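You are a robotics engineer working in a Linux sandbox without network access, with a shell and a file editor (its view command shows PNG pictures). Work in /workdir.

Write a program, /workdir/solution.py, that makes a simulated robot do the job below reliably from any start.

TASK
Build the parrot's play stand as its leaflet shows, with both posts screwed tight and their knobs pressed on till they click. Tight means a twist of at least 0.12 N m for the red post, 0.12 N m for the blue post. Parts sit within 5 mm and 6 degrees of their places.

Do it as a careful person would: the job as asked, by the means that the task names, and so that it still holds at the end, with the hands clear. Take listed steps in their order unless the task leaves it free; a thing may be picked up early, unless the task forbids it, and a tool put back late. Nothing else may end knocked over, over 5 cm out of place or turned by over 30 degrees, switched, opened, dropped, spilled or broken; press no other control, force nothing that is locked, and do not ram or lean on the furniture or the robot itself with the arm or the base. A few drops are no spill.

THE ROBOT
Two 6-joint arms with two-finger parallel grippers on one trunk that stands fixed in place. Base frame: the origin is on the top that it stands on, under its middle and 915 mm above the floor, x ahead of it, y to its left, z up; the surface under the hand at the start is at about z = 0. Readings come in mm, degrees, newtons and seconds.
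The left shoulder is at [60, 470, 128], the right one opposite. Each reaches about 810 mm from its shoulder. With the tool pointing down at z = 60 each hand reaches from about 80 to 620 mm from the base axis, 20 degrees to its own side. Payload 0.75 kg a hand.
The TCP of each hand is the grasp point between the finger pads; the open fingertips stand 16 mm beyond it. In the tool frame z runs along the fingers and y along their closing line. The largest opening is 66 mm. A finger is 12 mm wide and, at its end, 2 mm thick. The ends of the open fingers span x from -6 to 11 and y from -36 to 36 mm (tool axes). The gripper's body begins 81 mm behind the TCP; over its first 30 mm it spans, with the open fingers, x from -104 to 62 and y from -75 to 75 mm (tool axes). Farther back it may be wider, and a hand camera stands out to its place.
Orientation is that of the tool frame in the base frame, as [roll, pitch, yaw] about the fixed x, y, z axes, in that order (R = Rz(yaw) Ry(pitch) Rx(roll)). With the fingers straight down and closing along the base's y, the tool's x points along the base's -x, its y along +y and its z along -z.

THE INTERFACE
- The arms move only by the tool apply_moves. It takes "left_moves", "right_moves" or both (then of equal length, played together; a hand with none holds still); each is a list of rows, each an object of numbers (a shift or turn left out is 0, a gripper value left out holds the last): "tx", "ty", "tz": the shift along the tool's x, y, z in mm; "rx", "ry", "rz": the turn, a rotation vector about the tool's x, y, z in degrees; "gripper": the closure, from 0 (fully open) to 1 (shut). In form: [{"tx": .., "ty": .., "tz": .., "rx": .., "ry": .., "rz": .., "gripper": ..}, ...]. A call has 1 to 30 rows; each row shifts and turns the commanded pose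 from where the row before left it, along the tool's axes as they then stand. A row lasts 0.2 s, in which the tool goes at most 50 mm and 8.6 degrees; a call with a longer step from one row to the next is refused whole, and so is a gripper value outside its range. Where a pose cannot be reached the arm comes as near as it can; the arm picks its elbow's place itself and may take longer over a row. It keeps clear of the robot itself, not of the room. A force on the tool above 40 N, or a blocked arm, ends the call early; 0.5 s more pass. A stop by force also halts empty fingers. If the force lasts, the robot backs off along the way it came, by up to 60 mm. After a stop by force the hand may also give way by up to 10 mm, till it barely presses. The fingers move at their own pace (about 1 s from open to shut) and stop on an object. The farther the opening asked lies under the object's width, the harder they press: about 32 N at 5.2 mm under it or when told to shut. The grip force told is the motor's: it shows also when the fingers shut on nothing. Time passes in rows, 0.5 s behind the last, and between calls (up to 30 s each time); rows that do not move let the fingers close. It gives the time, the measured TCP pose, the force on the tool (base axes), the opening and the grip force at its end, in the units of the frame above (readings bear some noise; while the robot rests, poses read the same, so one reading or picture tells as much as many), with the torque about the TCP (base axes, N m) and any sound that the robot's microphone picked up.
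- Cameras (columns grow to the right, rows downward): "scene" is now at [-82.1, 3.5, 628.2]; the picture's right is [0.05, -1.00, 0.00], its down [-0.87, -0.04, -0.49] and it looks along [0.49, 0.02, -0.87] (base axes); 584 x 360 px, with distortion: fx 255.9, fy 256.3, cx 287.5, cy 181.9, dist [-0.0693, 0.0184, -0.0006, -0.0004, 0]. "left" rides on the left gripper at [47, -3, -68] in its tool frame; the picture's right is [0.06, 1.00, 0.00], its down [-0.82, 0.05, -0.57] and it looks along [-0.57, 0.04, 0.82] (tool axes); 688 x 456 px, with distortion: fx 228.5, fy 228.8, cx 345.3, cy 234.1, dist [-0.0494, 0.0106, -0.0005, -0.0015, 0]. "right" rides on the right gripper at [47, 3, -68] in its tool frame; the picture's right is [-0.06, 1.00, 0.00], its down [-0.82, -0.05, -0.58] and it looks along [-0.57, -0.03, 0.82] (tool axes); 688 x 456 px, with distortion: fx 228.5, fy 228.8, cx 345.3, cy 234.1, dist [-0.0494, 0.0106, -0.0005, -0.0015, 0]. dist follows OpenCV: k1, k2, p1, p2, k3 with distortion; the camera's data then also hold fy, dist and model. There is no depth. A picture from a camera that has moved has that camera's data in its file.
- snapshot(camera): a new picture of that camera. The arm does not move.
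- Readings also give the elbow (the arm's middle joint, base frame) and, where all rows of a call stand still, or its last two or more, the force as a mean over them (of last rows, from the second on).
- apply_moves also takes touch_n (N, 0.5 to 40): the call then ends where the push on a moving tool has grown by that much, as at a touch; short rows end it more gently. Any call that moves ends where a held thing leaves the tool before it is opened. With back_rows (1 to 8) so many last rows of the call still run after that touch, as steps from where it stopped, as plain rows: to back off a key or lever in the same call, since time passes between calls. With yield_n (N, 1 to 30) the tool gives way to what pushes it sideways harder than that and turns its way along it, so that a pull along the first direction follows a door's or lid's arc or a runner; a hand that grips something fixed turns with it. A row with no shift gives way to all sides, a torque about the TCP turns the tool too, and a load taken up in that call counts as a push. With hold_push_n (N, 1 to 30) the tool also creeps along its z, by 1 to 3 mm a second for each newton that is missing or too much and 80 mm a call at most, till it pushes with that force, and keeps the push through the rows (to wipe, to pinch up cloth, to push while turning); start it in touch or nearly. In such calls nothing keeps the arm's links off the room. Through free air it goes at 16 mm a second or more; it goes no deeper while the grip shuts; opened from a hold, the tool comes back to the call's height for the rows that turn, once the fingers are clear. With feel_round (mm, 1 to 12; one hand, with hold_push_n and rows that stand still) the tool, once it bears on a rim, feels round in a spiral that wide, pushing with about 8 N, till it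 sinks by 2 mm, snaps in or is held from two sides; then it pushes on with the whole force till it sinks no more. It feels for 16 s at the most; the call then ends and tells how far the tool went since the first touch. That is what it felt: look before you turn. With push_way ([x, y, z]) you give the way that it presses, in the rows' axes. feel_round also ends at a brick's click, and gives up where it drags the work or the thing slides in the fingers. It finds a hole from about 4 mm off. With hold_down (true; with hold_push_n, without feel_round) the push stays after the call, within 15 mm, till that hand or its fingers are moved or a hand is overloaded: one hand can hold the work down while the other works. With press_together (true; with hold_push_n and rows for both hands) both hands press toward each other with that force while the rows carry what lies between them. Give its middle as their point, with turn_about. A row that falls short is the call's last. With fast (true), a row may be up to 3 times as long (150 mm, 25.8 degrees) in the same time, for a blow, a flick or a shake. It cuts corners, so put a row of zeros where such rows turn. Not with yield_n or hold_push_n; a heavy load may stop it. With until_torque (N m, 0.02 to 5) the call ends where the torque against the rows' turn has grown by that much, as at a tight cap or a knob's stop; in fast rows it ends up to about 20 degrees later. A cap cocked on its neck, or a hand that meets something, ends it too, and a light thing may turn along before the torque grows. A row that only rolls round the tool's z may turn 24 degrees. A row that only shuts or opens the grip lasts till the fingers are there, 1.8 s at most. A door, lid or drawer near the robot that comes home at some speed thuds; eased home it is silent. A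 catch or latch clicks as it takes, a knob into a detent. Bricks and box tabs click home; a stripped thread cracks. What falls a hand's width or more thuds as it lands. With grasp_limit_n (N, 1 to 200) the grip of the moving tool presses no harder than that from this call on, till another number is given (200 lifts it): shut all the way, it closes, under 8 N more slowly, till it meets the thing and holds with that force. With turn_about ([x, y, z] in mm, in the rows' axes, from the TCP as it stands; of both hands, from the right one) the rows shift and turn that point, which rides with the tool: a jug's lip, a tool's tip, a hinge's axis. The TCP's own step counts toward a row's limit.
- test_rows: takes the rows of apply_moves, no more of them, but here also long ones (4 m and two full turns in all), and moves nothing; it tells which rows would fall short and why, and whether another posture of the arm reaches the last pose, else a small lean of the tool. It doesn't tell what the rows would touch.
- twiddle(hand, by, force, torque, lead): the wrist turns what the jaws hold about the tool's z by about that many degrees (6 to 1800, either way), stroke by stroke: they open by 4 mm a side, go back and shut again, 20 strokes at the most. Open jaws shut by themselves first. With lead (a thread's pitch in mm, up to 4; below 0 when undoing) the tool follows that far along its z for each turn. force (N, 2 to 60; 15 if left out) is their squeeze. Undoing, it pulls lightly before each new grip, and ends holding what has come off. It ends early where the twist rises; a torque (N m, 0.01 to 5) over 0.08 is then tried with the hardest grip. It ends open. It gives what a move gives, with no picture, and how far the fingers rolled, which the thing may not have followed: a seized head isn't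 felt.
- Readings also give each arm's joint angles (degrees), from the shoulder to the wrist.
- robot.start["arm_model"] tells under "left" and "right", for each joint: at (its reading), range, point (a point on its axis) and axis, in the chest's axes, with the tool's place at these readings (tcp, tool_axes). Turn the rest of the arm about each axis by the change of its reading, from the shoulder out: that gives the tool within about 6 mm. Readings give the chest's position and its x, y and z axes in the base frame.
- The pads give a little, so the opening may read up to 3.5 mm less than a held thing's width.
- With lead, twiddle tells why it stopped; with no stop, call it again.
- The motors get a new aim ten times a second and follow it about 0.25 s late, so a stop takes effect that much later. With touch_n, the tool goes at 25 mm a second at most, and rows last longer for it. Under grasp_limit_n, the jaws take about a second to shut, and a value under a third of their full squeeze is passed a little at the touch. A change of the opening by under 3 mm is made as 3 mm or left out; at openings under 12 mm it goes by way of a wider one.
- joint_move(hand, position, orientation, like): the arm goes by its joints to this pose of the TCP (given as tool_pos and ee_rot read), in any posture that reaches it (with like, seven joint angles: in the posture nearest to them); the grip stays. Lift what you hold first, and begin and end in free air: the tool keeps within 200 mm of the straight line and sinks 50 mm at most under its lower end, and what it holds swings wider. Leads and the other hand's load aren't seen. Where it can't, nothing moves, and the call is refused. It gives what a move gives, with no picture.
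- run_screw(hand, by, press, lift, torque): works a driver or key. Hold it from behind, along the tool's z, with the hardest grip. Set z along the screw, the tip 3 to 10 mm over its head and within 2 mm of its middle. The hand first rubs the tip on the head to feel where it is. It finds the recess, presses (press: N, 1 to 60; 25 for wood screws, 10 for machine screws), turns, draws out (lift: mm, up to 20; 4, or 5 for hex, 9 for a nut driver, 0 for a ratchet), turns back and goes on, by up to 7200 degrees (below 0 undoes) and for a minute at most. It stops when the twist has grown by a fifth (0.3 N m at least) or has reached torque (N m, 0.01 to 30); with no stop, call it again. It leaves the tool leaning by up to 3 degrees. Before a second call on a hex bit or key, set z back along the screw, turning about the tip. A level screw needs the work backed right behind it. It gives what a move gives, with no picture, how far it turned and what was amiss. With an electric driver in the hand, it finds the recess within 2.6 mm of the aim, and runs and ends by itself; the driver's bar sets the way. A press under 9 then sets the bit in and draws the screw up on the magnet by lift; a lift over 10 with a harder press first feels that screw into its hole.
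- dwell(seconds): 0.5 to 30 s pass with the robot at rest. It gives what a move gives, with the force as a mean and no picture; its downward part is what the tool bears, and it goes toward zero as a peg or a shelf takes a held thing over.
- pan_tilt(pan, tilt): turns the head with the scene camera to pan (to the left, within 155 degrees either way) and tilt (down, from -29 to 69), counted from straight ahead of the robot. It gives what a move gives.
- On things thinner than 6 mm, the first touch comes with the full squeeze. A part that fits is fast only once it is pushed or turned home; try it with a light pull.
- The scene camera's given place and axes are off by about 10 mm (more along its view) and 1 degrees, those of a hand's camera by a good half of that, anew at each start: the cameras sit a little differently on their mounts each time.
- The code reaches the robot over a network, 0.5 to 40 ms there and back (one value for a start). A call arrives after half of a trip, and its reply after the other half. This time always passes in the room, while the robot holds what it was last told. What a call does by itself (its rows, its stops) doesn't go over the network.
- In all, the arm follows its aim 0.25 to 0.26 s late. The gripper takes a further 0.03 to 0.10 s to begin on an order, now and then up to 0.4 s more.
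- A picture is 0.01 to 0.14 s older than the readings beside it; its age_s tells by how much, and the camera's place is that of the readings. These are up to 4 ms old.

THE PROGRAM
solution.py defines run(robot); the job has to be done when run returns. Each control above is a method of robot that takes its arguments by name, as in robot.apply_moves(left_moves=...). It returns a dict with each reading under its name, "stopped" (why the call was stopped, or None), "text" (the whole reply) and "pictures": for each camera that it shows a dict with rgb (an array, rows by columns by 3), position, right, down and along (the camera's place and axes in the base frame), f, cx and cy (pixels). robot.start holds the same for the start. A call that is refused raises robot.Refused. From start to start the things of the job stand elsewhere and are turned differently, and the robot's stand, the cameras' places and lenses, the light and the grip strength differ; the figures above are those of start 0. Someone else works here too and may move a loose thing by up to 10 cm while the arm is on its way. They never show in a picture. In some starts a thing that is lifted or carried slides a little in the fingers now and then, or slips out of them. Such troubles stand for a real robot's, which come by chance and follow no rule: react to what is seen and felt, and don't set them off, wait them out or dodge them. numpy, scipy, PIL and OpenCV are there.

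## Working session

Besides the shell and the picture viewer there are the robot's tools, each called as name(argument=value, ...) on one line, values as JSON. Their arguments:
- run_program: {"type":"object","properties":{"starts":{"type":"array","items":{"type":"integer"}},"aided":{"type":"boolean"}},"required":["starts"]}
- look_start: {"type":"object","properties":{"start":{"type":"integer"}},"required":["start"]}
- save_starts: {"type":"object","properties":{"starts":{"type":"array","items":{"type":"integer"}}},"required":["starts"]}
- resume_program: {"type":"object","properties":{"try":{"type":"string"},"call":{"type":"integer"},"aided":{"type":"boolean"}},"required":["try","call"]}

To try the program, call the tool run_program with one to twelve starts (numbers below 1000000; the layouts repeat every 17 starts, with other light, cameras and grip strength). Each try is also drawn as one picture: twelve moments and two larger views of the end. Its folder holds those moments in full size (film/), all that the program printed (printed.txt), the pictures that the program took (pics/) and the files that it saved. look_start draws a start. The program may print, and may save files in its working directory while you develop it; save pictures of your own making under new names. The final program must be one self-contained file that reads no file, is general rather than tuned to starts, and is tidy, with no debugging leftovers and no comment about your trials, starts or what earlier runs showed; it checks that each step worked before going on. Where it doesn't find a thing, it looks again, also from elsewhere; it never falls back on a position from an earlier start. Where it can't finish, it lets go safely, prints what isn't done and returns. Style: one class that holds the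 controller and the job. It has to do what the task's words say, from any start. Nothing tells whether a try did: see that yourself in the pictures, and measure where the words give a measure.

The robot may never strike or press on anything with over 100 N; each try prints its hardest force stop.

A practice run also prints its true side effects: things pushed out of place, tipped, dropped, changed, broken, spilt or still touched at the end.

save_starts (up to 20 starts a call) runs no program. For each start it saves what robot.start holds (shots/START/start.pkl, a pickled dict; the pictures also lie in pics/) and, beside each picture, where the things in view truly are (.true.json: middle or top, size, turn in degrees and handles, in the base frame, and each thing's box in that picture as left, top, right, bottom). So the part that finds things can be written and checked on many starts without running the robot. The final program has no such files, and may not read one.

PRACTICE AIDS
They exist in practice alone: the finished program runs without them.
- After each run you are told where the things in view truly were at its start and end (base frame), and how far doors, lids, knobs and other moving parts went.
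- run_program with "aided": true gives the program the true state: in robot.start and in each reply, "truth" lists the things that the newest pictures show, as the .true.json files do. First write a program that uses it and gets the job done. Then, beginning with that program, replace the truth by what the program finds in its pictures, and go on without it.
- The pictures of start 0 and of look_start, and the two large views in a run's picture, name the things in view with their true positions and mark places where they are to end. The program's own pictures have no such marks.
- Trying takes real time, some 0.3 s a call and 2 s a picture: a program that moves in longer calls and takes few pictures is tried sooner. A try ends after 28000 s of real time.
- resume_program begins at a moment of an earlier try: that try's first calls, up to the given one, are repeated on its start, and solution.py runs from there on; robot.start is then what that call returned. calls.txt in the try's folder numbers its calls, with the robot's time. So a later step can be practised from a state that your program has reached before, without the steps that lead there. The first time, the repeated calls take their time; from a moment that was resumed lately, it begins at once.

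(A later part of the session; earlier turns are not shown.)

run_program(starts=[163,180,170,191,233,149,150,151,152,154,155,156])

```text
start 163: the program ran to its end; ended at 923 s after 715 calls; force stops 0; side effects: none; picture: runs/078_start163/film.png
truly, at the start (base frame, mm): play stand base middle [261.0, -89.0, 18.0], turned -89.0 degrees; ladder side middle [364.0, -372.0, 72.0], turned -7.0 degrees; ladder side middle [424.0, -380.0, 72.0], turned -7.0 degrees; ladder rung middle [272.0, -306.0, 12.0], turned -97.0 degrees; ladder rung middle [264.0, -365.0, 12.0], turned -97.0 degrees; ladder rung middle [257.0, -425.0, 12.0], turned -97.0 degrees; ladder rung middle [249.0, -485.0, 12.0], turned -97.0 degrees; treat cup middle [190.0, 316.0, 22.0], turned -97.0 degrees; treat cup middle [179.0, 226.0, 22.0], turned -97.0 degrees; yellow chew ring middle [389.0, -497.0, 13.0], turned -97.0 degrees; green chew ring middle [257.0, 181.0, 13.0], turned -97.0 degrees; perch middle [254.0, 119.0, 14.0], turned -7.0 degrees; red post middle [362.0, 294.0, 111.0], turned -97.0 degrees; red knob middle [276.0, 315.0, 18.0], turned -97.0 degrees; blue post middle [353.0, 220.0, 111.0], turned -97.0 degrees; blue knob middle [268.0, 253.0, 18.0], turned -97.0 degrees
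truly, at the end (base frame, mm): play stand base middle [254.0, -86.0, 18.0], turned -90.0 degrees; ladder side middle [224.0, -131.0, 77.0], turned -90.0 degrees; ladder side middle [224.0, -41.0, 77.0], turned -90.0 degrees; ladder rung middle [207.0, -86.0, 80.0], turned 0.0 degrees; ladder rung middle [172.0, -87.0, 52.0], turned 0.0 degrees; ladder rung middle [277.0, -87.0, 136.0], turned 0.0 degrees; ladder rung middle [242.0, -87.0, 108.0], turned 0.0 degrees; treat cup middle [200.0, 15.0, 43.0], turned -126.0 degrees; treat cup middle [199.0, -187.0, 43.0], turned -129.0 degrees; yellow chew ring middle [327.0, 21.0, 34.0], turned -125.0 degrees; green chew ring middle [325.0, -194.0, 34.0], turned 127.0 degrees; perch middle [326.0, -86.0, 195.0], turned -90.0 degrees; red post middle [326.0, 22.0, 115.0], turned -98.0 degrees; red knob middle [326.0, 22.0, 218.0], turned -130.0 degrees; blue post middle [326.0, -194.0, 115.0], turned -107.0 degrees; blue knob middle [326.0, -194.0, 218.0], turned -155.0 degrees
The play stand is built.

start 180: the program ran to its end; ended at 951 s after 722 calls; force stops 0; side effects: none; picture: runs/078_start180/film.png
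truly, at the start (base frame, mm): play stand base middle [261.0, -89.0, 18.0], turned -89.0 degrees; ladder side middle [364.0, -372.0, 72.0], turned -7.0 degrees; ladder side middle [424.0, -380.0, 72.0], turned -7.0 degrees; ladder rung middle [272.0, -306.0, 12.0], turned -97.0 degrees; ladder rung middle [264.0, -365.0, 12.0], turned -97.0 degrees; ladder rung middle [257.0, -425.0, 12.0], turned -97.0 degrees; ladder rung middle [249.0, -484.0, 12.0], turned -97.0 degrees; treat cup middle [190.0, 316.0, 22.0], turned -97.0 degrees; treat cup middle [179.0, 226.0, 22.0], turned -97.0 degrees; yellow chew ring middle [389.0, -496.0, 13.0], turned -97.0 degrees; green chew ring middle [257.0, 181.0, 13.0], turned -97.0 degrees; perch middle [254.0, 119.0, 14.0], turned -7.0 degrees; red post middle [362.0, 294.0, 111.0], turned -97.0 degrees; red knob middle [276.0, 315.0, 18.0], turned -97.0 degrees; blue post middle [353.0, 220.0, 111.0], turned -97.0 degrees; blue knob middle [268.0, 254.0, 18.0], turned -97.0 degrees
truly, at the end (base frame, mm): play stand base middle [256.0, -89.0, 18.0], turned -90.0 degrees; ladder side middle [226.0, -44.0, 77.0], turned -90.0 degrees; ladder side middle [226.0, -134.0, 77.0], turned -90.0 degrees; ladder rung middle [209.0, -89.0, 80.0], turned 1.0 degrees; ladder rung middle [173.0, -90.0, 52.0], turned 1.0 degrees; ladder rung middle [279.0, -90.0, 136.0], turned 0.0 degrees; ladder rung middle [244.0, -88.0, 108.0], turned 1.0 degrees; treat cup middle [200.0, 13.0, 43.0], turned -119.0 degrees; treat cup middle [202.0, -192.0, 43.0], turned -143.0 degrees; yellow chew ring middle [327.0, 18.0, 34.0], turned -130.0 degrees; green chew ring middle [329.0, -196.0, 34.0], turned 110.0 degrees; perch middle [327.0,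 -88.0, 195.0], turned -90.0 degrees; red post middle [327.0, 19.0, 115.0], turned -97.0 degrees; red knob middle [327.0, 19.0, 218.0], turned -130.0 degrees; blue post middle [328.0, -197.0, 115.0], turned -105.0 degrees; blue knob middle [328.0, -197.0, 218.0], turned -155.0 degrees
truly, parts that move: first island drawer slides from 0 (shut) to 400 (open) mm: 0 at the start, 0 to 0 on the way, 0 at the end
The play stand is built.

start 170: the program ran to its end; ended at 905 s after 703 calls; force stops 0; side effects: none; picture: runs/078_start170/film.png
truly, at the start (base frame, mm): play stand base middle [263.0, -74.0, 18.0], turned -173.0 degrees; ladder side middle [358.0, -336.0, 72.0], turned 15.0 degrees; ladder side middle [416.0, -321.0, 72.0], turned 15.0 degrees; ladder rung middle [247.0, -310.0, 12.0], turned -75.0 degrees; ladder rung middle [263.0, -368.0, 12.0], turned -75.0 degrees; ladder rung middle [278.0, -426.0, 12.0], turned -75.0 degrees; ladder rung middle [294.0, -484.0, 12.0], turned -75.0 degrees; treat cup middle [191.0, 311.0, 22.0], turned -91.0 degrees; treat cup middle [190.0, 221.0, 22.0], turned -91.0 degrees; yellow chew ring middle [427.0, -442.0, 13.0], turned -75.0 degrees; green chew ring middle [273.0, 185.0, 13.0], turned -91.0 degrees; perch middle [277.0, 123.0, 14.0], turned -1.0 degrees; red post middle [364.0, 309.0, 111.0], turned -91.0 degrees; red knob middle [276.0, 320.0, 18.0], turned -91.0 degrees; blue post middle [363.0, 234.0, 111.0], turned -91.0 degrees; blue knob middle [276.0, 258.0, 18.0], turned -91.0 degrees
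truly, at the end (base frame, mm): play stand base middle [259.0, -77.0, 18.0], turned -176.0 degrees; ladder side middle [301.0, -43.0, 77.0], turned -176.0 degrees; ladder side middle [211.0, -50.0, 77.0], turned -175.0 degrees; ladder rung middle [252.0, 5.0, 52.0], turned -85.0 degrees; ladder rung middle [254.0, -30.0, 80.0], turned -85.0 degrees; ladder rung middle [257.0, -64.0, 108.0], turned -85.0 degrees; ladder rung middle [261.0, -99.0, 136.0], turned -85.0 degrees; treat cup middle [356.0, -15.0, 43.0], turned -176.0 degrees; treat cup middle [152.0, -29.0, 43.0], turned -42.0 degrees; yellow chew ring middle [373.0, -140.0, 34.0], turned -175.0 degrees; green chew ring middle [156.0, -157.0, 34.0], turned 109.0 degrees; perch middle [265.0, -148.0, 195.0], turned 5.0 degrees; red post middle [372.0, -140.0, 115.0], turned -21.0 degrees; red knob middle [372.0, -140.0, 218.0], turned 4.0 degrees; blue post middle [156.0, -157.0, 115.0], turned 64.0 degrees; blue knob middle [156.0, -157.0, 218.0], turned -56.0 degrees
The play stand is built.

start 191: the program ran to its end; ended at 1012 s after 862 calls; force stops 0; side effects: none; picture: runs/078_start191/film.png
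truly, at the start (base frame, mm): play stand base middle [238.0, -112.0, 18.0], turned -3.0 degrees; ladder side middle [349.0, -360.0, 72.0], turned 6.0 degrees; ladder side middle [408.0, -354.0, 72.0], turned 6.0 degrees; ladder rung middle [244.0, -316.0, 12.0], turned -84.0 degrees; ladder rung middle [250.0, -375.0, 12.0], turned -84.0 degrees; ladder rung middle [256.0, -435.0, 12.0], turned -84.0 degrees; ladder rung middle [261.0, -495.0, 12.0], turned -84.0 degrees; treat cup middle [183.0, 290.0, 22.0], turned -89.0 degrees; treat cup middle [185.0, 200.0, 22.0], turned -89.0 degrees; yellow chew ring middle [400.0, -475.0, 13.0], turned -84.0 degrees; green chew ring middle [269.0, 167.0, 13.0], turned -89.0 degrees; perch middle [275.0, 105.0, 14.0], turned 1.0 degrees; red post middle [356.0, 294.0, 111.0], turned -89.0 degrees; red knob middle [268.0, 302.0, 18.0], turned -89.0 degrees; blue post middle [358.0, 219.0, 111.0], turned -89.0 degrees; blue knob middle [269.0, 240.0, 18.0], turned -89.0 degrees
truly, at the end (base frame, mm): play stand base middle [236.0, -117.0, 18.0], turned -3.0 degrees; ladder side middle [189.0, -145.0, 77.0], turned -3.0 degrees; ladder side middle [279.0, -150.0, 77.0], turned -3.0 degrees; ladder rung middle [232.0, -200.0, 52.0], turned -93.0 degrees; ladder rung middle [234.0, -165.0, 80.0], turned -93.0 degrees; ladder rung middle [234.0, -130.0, 108.0], turned -93.0 degrees; ladder rung middle [237.0, -95.0, 136.0], turned -93.0 degrees; treat cup middle [334.0, -178.0, 43.0], turned 162.0 degrees; treat cup middle [131.0, -168.0, 43.0], turned 163.0 degrees; yellow chew ring middle [132.0, -40.0, 34.0], turned -29.0 degrees; green chew ring middle [348.0, -53.0, 34.0], turned -28.0 degrees; perch middle [240.0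, -46.0, 195.0], turned -3.0 degrees; red post middle [132.0, -39.0, 115.0], turned -122.0 degrees; red knob middle [132.0, -39.0, 218.0], turned -123.0 degrees; blue post middle [348.0, -52.0, 115.0], turned -91.0 degrees; blue knob middle [348.0, -52.0, 218.0], turned 29.0 degrees
Trouble with the side 1: the side 1 does not go in
The play stand is built.

start 233: the program ran to its end; ended at 899 s after 730 calls; force stops 0; side effects: none; picture: runs/078_start233/film.png
truly, at the start (base frame, mm): play stand base middle [225.0, -79.0, 18.0], turned 7.0 degrees; ladder side middle [334.0, -352.0, 72.0], turned 9.0 degrees; ladder side middle [393.0, -343.0, 72.0], turned 9.0 degrees; ladder rung middle [227.0, -315.0, 12.0], turned -81.0 degrees; ladder rung middle [236.0, -374.0, 12.0], turned -81.0 degrees; ladder rung middle [246.0, -434.0, 12.0], turned -81.0 degrees; ladder rung middle [256.0, -493.0, 12.0], turned -81.0 degrees; treat cup middle [151.0, 290.0, 22.0], turned -91.0 degrees; treat cup middle [149.0, 200.0, 22.0], turned -91.0 degrees; yellow chew ring middle [393.0, -464.0, 13.0], turned -81.0 degrees; green chew ring middle [232.0, 164.0, 13.0], turned -91.0 degrees; perch middle [236.0, 102.0, 14.0], turned -1.0 degrees; red post middle [324.0, 287.0, 111.0], turned -91.0 degrees; red knob middle [236.0, 299.0, 18.0], turned -91.0 degrees; blue post middle [323.0, 212.0, 111.0], turned -91.0 degrees; blue knob middle [235.0, 237.0, 18.0], turned -91.0 degrees
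truly, at the end (base frame, mm): play stand base middle [221.0, -79.0, 18.0], turned 9.0 degrees; ladder side middle [181.0, -116.0, 77.0], turned 9.0 degrees; ladder side middle [270.0, -101.0, 77.0], turned 9.0 degrees; ladder rung middle [234.0, -160.0, 52.0], turned -81.0 degrees; ladder rung middle [229.0, -125.0, 80.0], turned -81.0 degrees; ladder rung middle [223.0, -91.0, 108.0], turned -80.0 degrees; ladder rung middle [217.0, -57.0, 136.0], turned -81.0 degrees; treat cup middle [129.0, -148.0, 43.0], turned 158.0 degrees; treat cup middle [329.0, -117.0, 43.0], turned 52.0 degrees; yellow chew ring middle [102.0, -26.0, 34.0], turned -27.0 degrees; green chew ring middle [316.0, 9.0, 34.0], turned 68.0 degrees; perch middle [210.0, -8.0, 195.0], turned 9.0 degrees; red post middle [103.0, -25.0, 115.0], turned -154.0 degrees; red knob middle [103.0, -25.0, 218.0], turned -128.0 degrees; blue post middle [316.0, 9.0, 115.0], turned -81.0 degrees; blue knob middle [316.0, 9.0, 218.0], turned -94.0 degrees
The play stand is built.

start 149: the program ran to its end; ended at 999 s after 772 calls; force stops 0; side effects: none; picture: runs/078_start149/film.png
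truly, at the start (base frame, mm): play stand base middle [267.0, -90.0, 18.0], turned -90.0 degrees; ladder side middle [343.0, -355.0, 72.0], turned 2.0 degrees; ladder side middle [403.0, -353.0, 72.0], turned 2.0 degrees; ladder rung middle [241.0, -304.0, 12.0], turned -88.0 degrees; ladder rung middle [243.0, -364.0, 12.0], turned -88.0 degrees; ladder rung middle [245.0, -424.0, 12.0], turned -88.0 degrees; ladder rung middle [248.0, -484.0, 12.0], turned -88.0 degrees; treat cup middle [144.0, 309.0, 22.0], turned -84.0 degrees; treat cup middle [154.0, 219.0, 22.0], turned -84.0 degrees; yellow chew ring middle [387.0, -473.0, 13.0], turned -88.0 degrees; green chew ring middle [240.0, 194.0, 13.0], turned -84.0 degrees; perch middle [252.0, 133.0, 14.0], turned 6.0 degrees; red post middle [316.0, 328.0, 111.0], turned -84.0 degrees; red knob middle [227.0, 328.0, 18.0], turned -84.0 degrees; blue post middle [324.0, 253.0, 111.0], turned -84.0 degrees; blue knob middle [234.0, 266.0, 18.0], turned -84.0 degrees
truly, at the end (base frame, mm): play stand base middle [261.0, -88.0, 18.0], turned -90.0 degrees; ladder side middle [231.0, -43.0, 77.0], turned -90.0 degrees; ladder side middle [232.0, -134.0, 77.0], turned -90.0 degrees; ladder rung middle [179.0, -89.0, 52.0], turned 0.0 degrees; ladder rung middle [213.0, -89.0, 81.0], turned 0.0 degrees; ladder rung middle [283.0, -90.0, 136.0], turned 0.0 degrees; ladder rung middle [249.0, -90.0, 108.0], turned 0.0 degrees; treat cup middle [206.0, 14.0, 43.0], turned -97.0 degrees; treat cup middle [206.0, -191.0, 43.0], turned -105.0 degrees; yellow chew ring middle [334.0, 20.0, 34.0], turned -128.0 degrees; green chew ring middle [334.0, -195.0, 34.0], turned 147.0 degrees; perch middle [333.0, -88.0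, 195.0], turned 90.0 degrees; red post middle [333.0, 20.0, 115.0], turned -24.0 degrees; red knob middle [333.0, 20.0, 218.0], turned -71.0 degrees; blue post middle [334.0, -196.0, 115.0], turned 158.0 degrees; blue knob middle [334.0, -196.0, 218.0], turned -127.0 degrees
Trouble with the perch: the perch has slipped out of the fingers
The play stand is built.

start 150: the program ran to its end; ended at 979 s after 742 calls; force stops 0; side effects: none; picture: runs/078_start150/film.png
truly, at the start (base frame, mm): play stand base middle [267.0, -90.0, 18.0], turned -90.0 degrees; ladder side middle [368.0, -375.0, 72.0], turned 11.0 degrees; ladder side middle [427.0, -364.0, 72.0], turned 11.0 degrees; ladder rung middle [259.0, -341.0, 12.0], turned -79.0 degrees; ladder rung middle [271.0, -400.0, 12.0], turned -79.0 degrees; ladder rung middle [282.0, -459.0, 12.0], turned -79.0 degrees; ladder rung middle [293.0, -517.0, 12.0], turned -79.0 degrees; treat cup middle [162.0, 304.0, 22.0], turned -90.0 degrees; treat cup middle [162.0, 214.0, 22.0], turned -90.0 degrees; yellow chew ring middle [429.0, -486.0, 13.0], turned -79.0 degrees; green chew ring middle [245.0, 179.0, 13.0], turned -90.0 degrees; perch middle [250.0, 117.0, 14.0], turned 0.0 degrees; red post middle [335.0, 304.0, 111.0], turned -90.0 degrees; red knob middle [247.0, 314.0, 18.0], turned -90.0 degrees; blue post middle [335.0, 229.0, 111.0], turned -90.0 degrees; blue knob middle [247.0, 252.0, 18.0], turned -90.0 degrees
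truly, at the end (base frame, mm): play stand base middle [263.0, -91.0, 18.0], turned -91.0 degrees; ladder side middle [234.0, -45.0, 77.0], turned -91.0 degrees; ladder side middle [233.0, -135.0, 77.0], turned -91.0 degrees; ladder rung middle [181.0, -90.0, 52.0], turned -1.0 degrees; ladder rung middle [286.0, -92.0, 136.0], turned -1.0 degrees; ladder rung middle [217.0, -90.0, 80.0], turned -1.0 degrees; ladder rung middle [252.0, -90.0, 108.0], turned -1.0 degrees; treat cup middle [211.0, 11.0, 43.0], turned -105.0 degrees; treat cup middle [208.0, -192.0, 43.0], turned -136.0 degrees; yellow chew ring middle [337.0, 16.0, 34.0], turned -93.0 degrees; green chew ring middle [333.0, -199.0, 34.0], turned 135.0 degrees; perch middle [335.0, -91.0, 195.0], turned 89.0 degrees; red post middle [337.0, 16.0, 115.0], turned -36.0 degrees; red knob middle [337.0, 16.0, 218.0], turned -104.0 degrees; blue post middle [334.0, -200.0, 115.0], turned -105.0 degrees; blue knob middle [334.0, -200.0, 218.0], turned -151.0 degrees
The play stand is built.

start 151: the program ran to its end; ended at 882 s after 662 calls; force stops 0; side effects: none; picture: runs/078_start151/film.png
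truly, at the start (base frame, mm): play stand base middle [267.0, -90.0, 18.0], turned -90.0 degrees; ladder side middle [361.0, -371.0, 72.0], turned -3.0 degrees; ladder side middle [421.0, -375.0, 72.0], turned -3.0 degrees; ladder rung middle [264.0, -312.0, 12.0], turned -93.0 degrees; ladder rung middle [261.0, -372.0, 12.0], turned -93.0 degrees; ladder rung middle [258.0, -432.0, 12.0], turned -93.0 degrees; ladder rung middle [255.0, -492.0, 12.0], turned -93.0 degrees; treat cup middle [186.0, 328.0, 22.0], turned -99.0 degrees; treat cup middle [172.0, 240.0, 22.0], turned -99.0 degrees; yellow chew ring middle [395.0, -493.0, 13.0], turned -93.0 degrees; green chew ring middle [249.0, 192.0, 13.0], turned -99.0 degrees; perch middle [244.0, 130.0, 14.0], turned -9.0 degrees; red post middle [357.0, 301.0, 111.0], turned -99.0 degrees; red knob middle [272.0, 325.0, 18.0], turned -99.0 degrees; blue post middle [346.0, 227.0, 111.0], turned -99.0 degrees; blue knob middle [262.0, 264.0, 18.0], turned -99.0 degrees
truly, at the end (base frame, mm): play stand base middle [265.0, -90.0, 18.0], turned -92.0 degrees; ladder side middle [236.0, -44.0, 77.0], turned -91.0 degrees; ladder side middle [234.0, -134.0, 77.0], turned -92.0 degrees; ladder rung middle [182.0, -88.0, 52.0], turned -1.0 degrees; ladder rung middle [288.0, -91.0, 136.0], turned -2.0 degrees; ladder rung middle [253.0, -90.0, 108.0], turned -1.0 degrees; ladder rung middle [217.0, -88.0, 80.0], turned -1.0 degrees; treat cup middle [211.0, 14.0, 43.0], turned -118.0 degrees; treat cup middle [208.0, -189.0, 43.0], turned -152.0 degrees; yellow chew ring middle [339.0, 16.0, 34.0], turned -110.0 degrees; green chew ring middle [335.0, -200.0, 34.0], turned 111.0 degrees; perch middle [338.0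, -92.0, 195.0], turned -91.0 degrees; red post middle [340.0, 16.0, 115.0], turned -59.0 degrees; red knob middle [340.0, 16.0, 218.0], turned -132.0 degrees; blue post middle [335.0, -200.0, 115.0], turned -114.0 degrees; blue knob middle [335.0, -200.0, 218.0], turned -154.0 degrees
The play stand is built.

start 152: the program ran to its end; ended at 877 s after 668 calls; force stops 0; side effects: none; picture: runs/078_start152/film.png
truly, at the start (base frame, mm): play stand base middle [267.0, -90.0, 18.0], turned -90.0 degrees; ladder side middle [339.0, -372.0, 72.0], turned 15.0 degrees; ladder side middle [397.0, -356.0, 72.0], turned 15.0 degrees; ladder rung middle [228.0, -345.0, 12.0], turned -75.0 degrees; ladder rung middle [244.0, -403.0, 12.0], turned -75.0 degrees; ladder rung middle [259.0, -461.0, 12.0], turned -75.0 degrees; ladder rung middle [274.0, -519.0, 12.0], turned -75.0 degrees; treat cup middle [154.0, 306.0, 22.0], turned -83.0 degrees; treat cup middle [165.0, 217.0, 22.0], turned -83.0 degrees; yellow chew ring middle [408.0, -477.0, 13.0], turned -75.0 degrees; green chew ring middle [251.0, 192.0, 13.0], turned -83.0 degrees; perch middle [264.0, 131.0, 14.0], turned 7.0 degrees; red post middle [326.0, 327.0, 111.0], turned -83.0 degrees; red knob middle [237.0, 327.0, 18.0], turned -83.0 degrees; blue post middle [335.0, 253.0, 111.0], turned -83.0 degrees; blue knob middle [245.0, 265.0, 18.0], turned -83.0 degrees
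truly, at the end (base frame, mm): play stand base middle [266.0, -90.0, 18.0], turned -91.0 degrees; ladder side middle [236.0, -135.0, 77.0], turned -91.0 degrees; ladder side middle [237.0, -45.0, 77.0], turned -91.0 degrees; ladder rung middle [183.0, -90.0, 52.0], turned -1.0 degrees; ladder rung middle [219.0, -90.0, 80.0], turned -1.0 degrees; ladder rung middle [254.0, -90.0, 108.0], turned -1.0 degrees; ladder rung middle [289.0, -91.0, 137.0], turned -1.0 degrees; treat cup middle [211.0, -192.0, 43.0], turned -129.0 degrees; treat cup middle [211.0, 12.0, 43.0], turned -99.0 degrees; yellow chew ring middle [338.0, 16.0, 34.0], turned -92.0 degrees; green chew ring middle [335.0, -199.0, 34.0], turned 141.0 degrees; perch middle [337.0, -91.0, 195.0], turned 89.0 degrees; red post middle [339.0, 17.0, 115.0], turned -39.0 degrees; red knob middle [339.0, 17.0, 218.0], turned -114.0 degrees; blue post middle [337.0, -199.0, 115.0], turned 155.0 degrees; blue knob middle [337.0, -199.0, 218.0], turned -145.0 degrees
The play stand is built.

start 154: the program ran to its end; ended at 941 s after 727 calls; force stops 0; side effects: none; picture: runs/078_start154/film.png
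truly, at the start (base frame, mm): play stand base middle [267.0, -90.0, 18.0], turned -90.0 degrees; ladder side middle [362.0, -366.0, 72.0], turned 8.0 degrees; ladder side middle [421.0, -357.0, 72.0], turned 8.0 degrees; ladder rung middle [255.0, -327.0, 12.0], turned -82.0 degrees; ladder rung middle [264.0, -387.0, 12.0], turned -82.0 degrees; ladder rung middle [273.0, -446.0, 12.0], turned -82.0 degrees; ladder rung middle [281.0, -505.0, 12.0], turned -82.0 degrees; treat cup middle [181.0, 324.0, 22.0], turned -91.0 degrees; treat cup middle [179.0, 234.0, 22.0], turned -91.0 degrees; yellow chew ring middle [419.0, -479.0, 13.0], turned -82.0 degrees; green chew ring middle [262.0, 197.0, 13.0], turned -91.0 degrees; perch middle [265.0, 135.0, 14.0], turned -1.0 degrees; red post middle [354.0, 320.0, 111.0], turned -91.0 degrees; red knob middle [267.0, 332.0, 18.0], turned -91.0 degrees; blue post middle [353.0, 245.0, 111.0], turned -91.0 degrees; blue knob middle [265.0, 270.0, 18.0], turned -91.0 degrees
truly, at the end (base frame, mm): play stand base middle [263.0, -89.0, 18.0], turned -91.0 degrees; ladder side middle [233.0, -44.0, 77.0], turned -91.0 degrees; ladder side middle [232.0, -134.0, 77.0], turned -91.0 degrees; ladder rung middle [180.0, -89.0, 52.0], turned 0.0 degrees; ladder rung middle [215.0, -88.0, 80.0], turned 0.0 degrees; ladder rung middle [250.0, -90.0, 108.0], turned -1.0 degrees; ladder rung middle [285.0, -89.0, 136.0], turned -1.0 degrees; treat cup middle [210.0, 13.0, 43.0], turned -121.0 degrees; treat cup middle [206.0, -190.0, 43.0], turned -136.0 degrees; yellow chew ring middle [335.0, 18.0, 34.0], turned -112.0 degrees; green chew ring middle [333.0, -198.0, 34.0], turned 134.0 degrees; perch middle [335.0,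 -90.0, 195.0], turned 89.0 degrees; red post middle [336.0, 18.0, 115.0], turned -32.0 degrees; red knob middle [336.0, 18.0, 218.0], turned -120.0 degrees; blue post middle [334.0, -198.0, 115.0], turned 146.0 degrees; blue knob middle [334.0, -198.0, 218.0], turned -151.0 degrees
The play stand is built.

start 155: the program ran to its end; ended at 961 s after 740 calls; force stops 0; side effects: none; picture: runs/078_start155/film.png
truly, at the start (base frame, mm): play stand base middle [267.0, -90.0, 18.0], turned -90.0 degrees; ladder side middle [358.0, -378.0, 72.0], turned 4.0 degrees; ladder side middle [418.0, -373.0, 72.0], turned 4.0 degrees; ladder rung middle [254.0, -332.0, 12.0], turned -86.0 degrees; ladder rung middle [259.0, -391.0, 12.0], turned -86.0 degrees; ladder rung middle [264.0, -451.0, 12.0], turned -86.0 degrees; ladder rung middle [268.0, -511.0, 12.0], turned -86.0 degrees; treat cup middle [168.0, 288.0, 22.0], turned -86.0 degrees; treat cup middle [174.0, 199.0, 22.0], turned -86.0 degrees; yellow chew ring middle [408.0, -494.0, 13.0], turned -86.0 degrees; green chew ring middle [259.0, 169.0, 13.0], turned -86.0 degrees; perch middle [268.0, 107.0, 14.0], turned 4.0 degrees; red post middle [341.0, 299.0, 111.0], turned -86.0 degrees; red knob middle [253.0, 304.0, 18.0], turned -86.0 degrees; blue post middle [346.0, 224.0, 111.0], turned -86.0 degrees; blue knob middle [256.0, 242.0, 18.0], turned -86.0 degrees
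truly, at the end (base frame, mm): play stand base middle [261.0, -90.0, 18.0], turned -91.0 degrees; ladder side middle [232.0, -44.0, 77.0], turned -91.0 degrees; ladder side middle [231.0, -134.0, 77.0], turned -91.0 degrees; ladder rung middle [179.0, -89.0, 52.0], turned 0.0 degrees; ladder rung middle [214.0, -90.0, 80.0], turned -1.0 degrees; ladder rung middle [249.0, -90.0, 108.0], turned -1.0 degrees; ladder rung middle [284.0, -91.0, 136.0], turned -1.0 degrees; treat cup middle [205.0, -191.0, 43.0], turned -117.0 degrees; treat cup middle [208.0, 13.0, 43.0], turned -88.0 degrees; yellow chew ring middle [334.0, 17.0, 34.0], turned -86.0 degrees; green chew ring middle [332.0, -198.0, 34.0], turned -177.0 degrees; perch middle [334.0, -90.0, 195.0], turned 89.0 degrees; red post middle [335.0, 17.0, 115.0], turned 31.0 degrees; red knob middle [335.0, 17.0, 218.0], turned -115.0 degrees; blue post middle [332.0, -198.0, 115.0], turned -105.0 degrees; blue knob middle [332.0, -198.0, 218.0], turned -133.0 degrees
Trouble with the blue post: a part has been moved
The play stand is built.

start 156: the program ran to its end; ended at 961 s after 731 calls; force stops 0; side effects: none; picture: runs/078_start156/film.png
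truly, at the start (base frame, mm): play stand base middle [268.0, -88.0, 18.0], turned -90.0 degrees; ladder side middle [348.0, -375.0, 72.0], turned 2.0 degrees; ladder side middle [408.0, -373.0, 72.0], turned 2.0 degrees; ladder rung middle [247.0, -324.0, 12.0], turned -88.0 degrees; ladder rung middle [248.0, -384.0, 12.0], turned -88.0 degrees; ladder rung middle [250.0, -444.0, 12.0], turned -88.0 degrees; ladder rung middle [252.0, -504.0, 12.0], turned -88.0 degrees; treat cup middle [177.0, 322.0, 22.0], turned -97.0 degrees; treat cup middle [166.0, 233.0, 22.0], turned -97.0 degrees; yellow chew ring middle [392.0, -493.0, 13.0], turned -88.0 degrees; green chew ring middle [244.0, 188.0, 13.0], turned -97.0 degrees; perch middle [241.0, 126.0, 14.0], turned -7.0 degrees; red post middle [349.0, 301.0, 111.0], turned -97.0 degrees; red knob middle [263.0, 321.0, 18.0], turned -97.0 degrees; blue post middle [340.0, 226.0, 111.0], turned -97.0 degrees; blue knob middle [255.0, 260.0, 18.0], turned -97.0 degrees
truly, at the end (base frame, mm): play stand base middle [261.0, -86.0, 18.0], turned -90.0 degrees; ladder side middle [231.0, -40.0, 77.0], turned -90.0 degrees; ladder side middle [231.0, -131.0, 77.0], turned -90.0 degrees; ladder rung middle [179.0, -85.0, 53.0], turned 0.0 degrees; ladder rung middle [214.0, -84.0, 81.0], turned 0.0 degrees; ladder rung middle [249.0, -84.0, 109.0], turned 0.0 degrees; ladder rung middle [284.0, -84.0, 137.0], turned 0.0 degrees; treat cup middle [207.0, 15.0, 43.0], turned -125.0 degrees; treat cup middle [206.0, -187.0, 43.0], turned -130.0 degrees; yellow chew ring middle [333.0, 23.0, 34.0], turned -128.0 degrees; green chew ring middle [332.0, -194.0, 34.0], turned 123.0 degrees; perch middle [333.0, -86.0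, 195.0], turned -90.0 degrees; red post middle [333.0, 22.0, 115.0], turned -53.0 degrees; red knob middle [333.0, 22.0, 218.0], turned -127.0 degrees; blue post middle [333.0, -194.0, 115.0], turned -112.0 degrees; blue knob middle [333.0, -194.0, 218.0], turned -154.0 degrees
The play stand is built.
```

View /workdir/runs/078_start149/film.png

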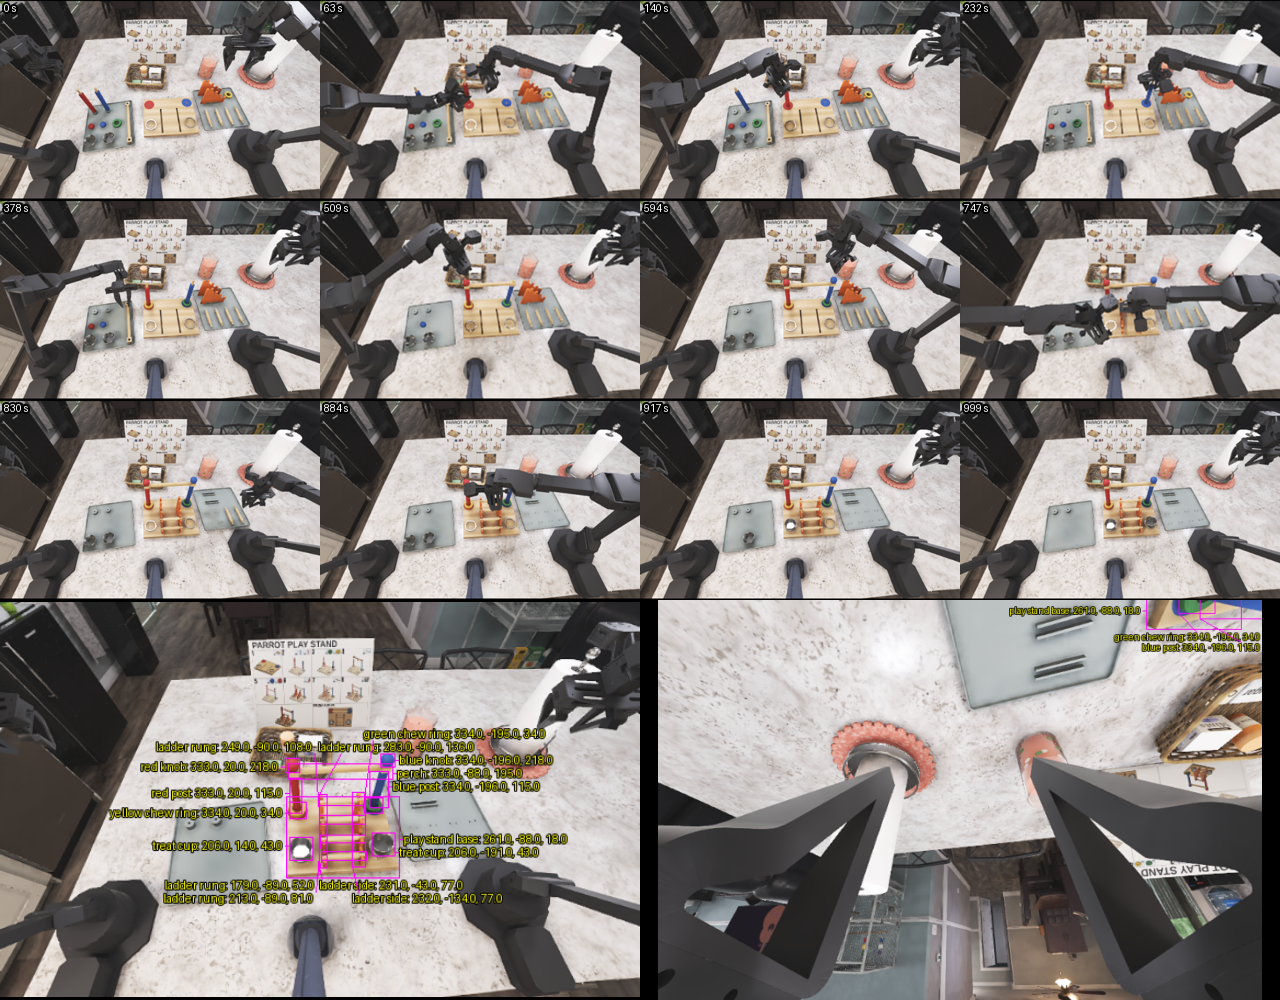

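```bash
cd /workdir; grep -nE "report|checkpoint|open\(|pickle|import |#" solution.py | cut -c1-190; head -30 solution.py
```

```text
5:from contextlib import suppress
6:from itertools import groupby, islice
7:from types import SimpleNamespace as Record
9:import cv2
10:import numpy as np
11:from scipy.linalg import block_diag
12:from scipy.spatial.transform import Rotation
17:# ---------------------------------------------------------------- poses (most of these also take stacks of them)
113:# ---------------------------------------------------------------- shapes
114:# A shape lists what of a thing can be seen (edges, rods, a ball), the room it takes up (solids), and the paint to
115:# look for when searching for it (probes).  An edge is a set of points, each with its tangent and the normals of the
116:# two faces that meet there; a painted edge lies within one face.
306:# ---------------------------------------------------------------- the kit
312:STAIRS = [(-52.5 + 35 * k, 50.0 + 28 * k) for k in range(4)]  # middle and top of each step of a ladder side
400:HOLDERS = {'post': shape(solids=[drum(13, -3, STUD)]), 'side': shape(solids=[box(-9, 9, -42, 42, 0, 12)])}  # fixed to the trays
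420:# ---------------------------------------------------------------- pictures
422:# Hue angle (from, to) and saturation (from, to) of each paint in the plane of log(R/G) and log(G/B).
600:# ---------------------------------------------------------------- the arms
609:LEVERS = np.array([8.0, 8.0, 6.5, 3.5, 4.0, 1.8])  # about how far each joint moves the gripper, per degree
610:# How far each joint trails its command: per N m that it bears, by friction, and by friction per N m.
666:# Spheres (x, y, z, radius) in the tool's frame: a shut finger, from its tip up, and the gripper's body.
674:FOOT = np.array([(0, 0, 0, 27), (0, 0, -128, 67)])  # added to the sphere at the shoulder, these give its housing and its foot
675:TIPS, FINGERS, LIMBS = 12, 2 * len(FINGER), 16  # how many of an arm's spheres, counted from the front or the back
688:# ---------------------------------------------------------------- where each part belongs, and ways to hold it
757:# ---------------------------------------------------------------- the controller and the job
759:PLAY = np.array([1.0, 1.0, 1.0, 0.22, 0.22, 0.22])  # how far a tool may lie from where its arm's model puts it
760:MISFIT = np.array([0.12, 0.12, 0.12, 0.0012, 0.0012, 0.0012, 0.35])  # of a shape in one picture: mm, radians, pixels
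765:TABLE = lattice(np.arange(20, 520, 4), np.arange(-260, 260, 4), [0]).reshape(125, 130, 3)  # where parts may be set down
808:    # ------------------------------------------------------------ belief
915:    # ------------------------------------------------------------ seeing
1127:    # ------------------------------------------------------------ room
1128:    # Joint angles in plans are the true ones; as_told() turns them into readings.
1233:    # ------------------------------------------------------------ moving
1404:    # ------------------------------------------------------------ finding the parts
1486:    # ------------------------------------------------------------ steering by sight
1569:    # ------------------------------------------------------------ taking and leaving
1741:    # ------------------------------------------------------------ fitting
1855:        if thing.kind == 'cup':  # it may have caught on its holder's rim and tipped
1860:    # ------------------------------------------------------------ screwing
1921:    # ------------------------------------------------------------ pressing
1963:    # ------------------------------------------------------------ the job
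"""Builds the parrot's play stand with two arms, steered by the hand cameras.

Lengths are in mm and angles in degrees.  A pose is a 4 x 4 matrix, in the robot's base frame unless said otherwise.
"""
from contextlib import suppress
from itertools import groupby, islice
from types import SimpleNamespace as Record

import cv2
import numpy as np
from scipy.linalg import block_diag
from scipy.spatial.transform import Rotation

X, Y, Z = np.eye(3)


# ---------------------------------------------------------------- poses (most of these also take stacks of them)

def length(v):
    return np.linalg.norm(v, axis=-1)


def unit(v):
    v = np.asarray(v, float)
    return v / np.maximum(length(v), 1e-9)[..., None]


def cross(a, b):
    return a[..., [1, 2, 0]] * b[..., [2, 0, 1]] - a[..., [2, 0, 1]] * b[..., [1, 2, 0]]
```

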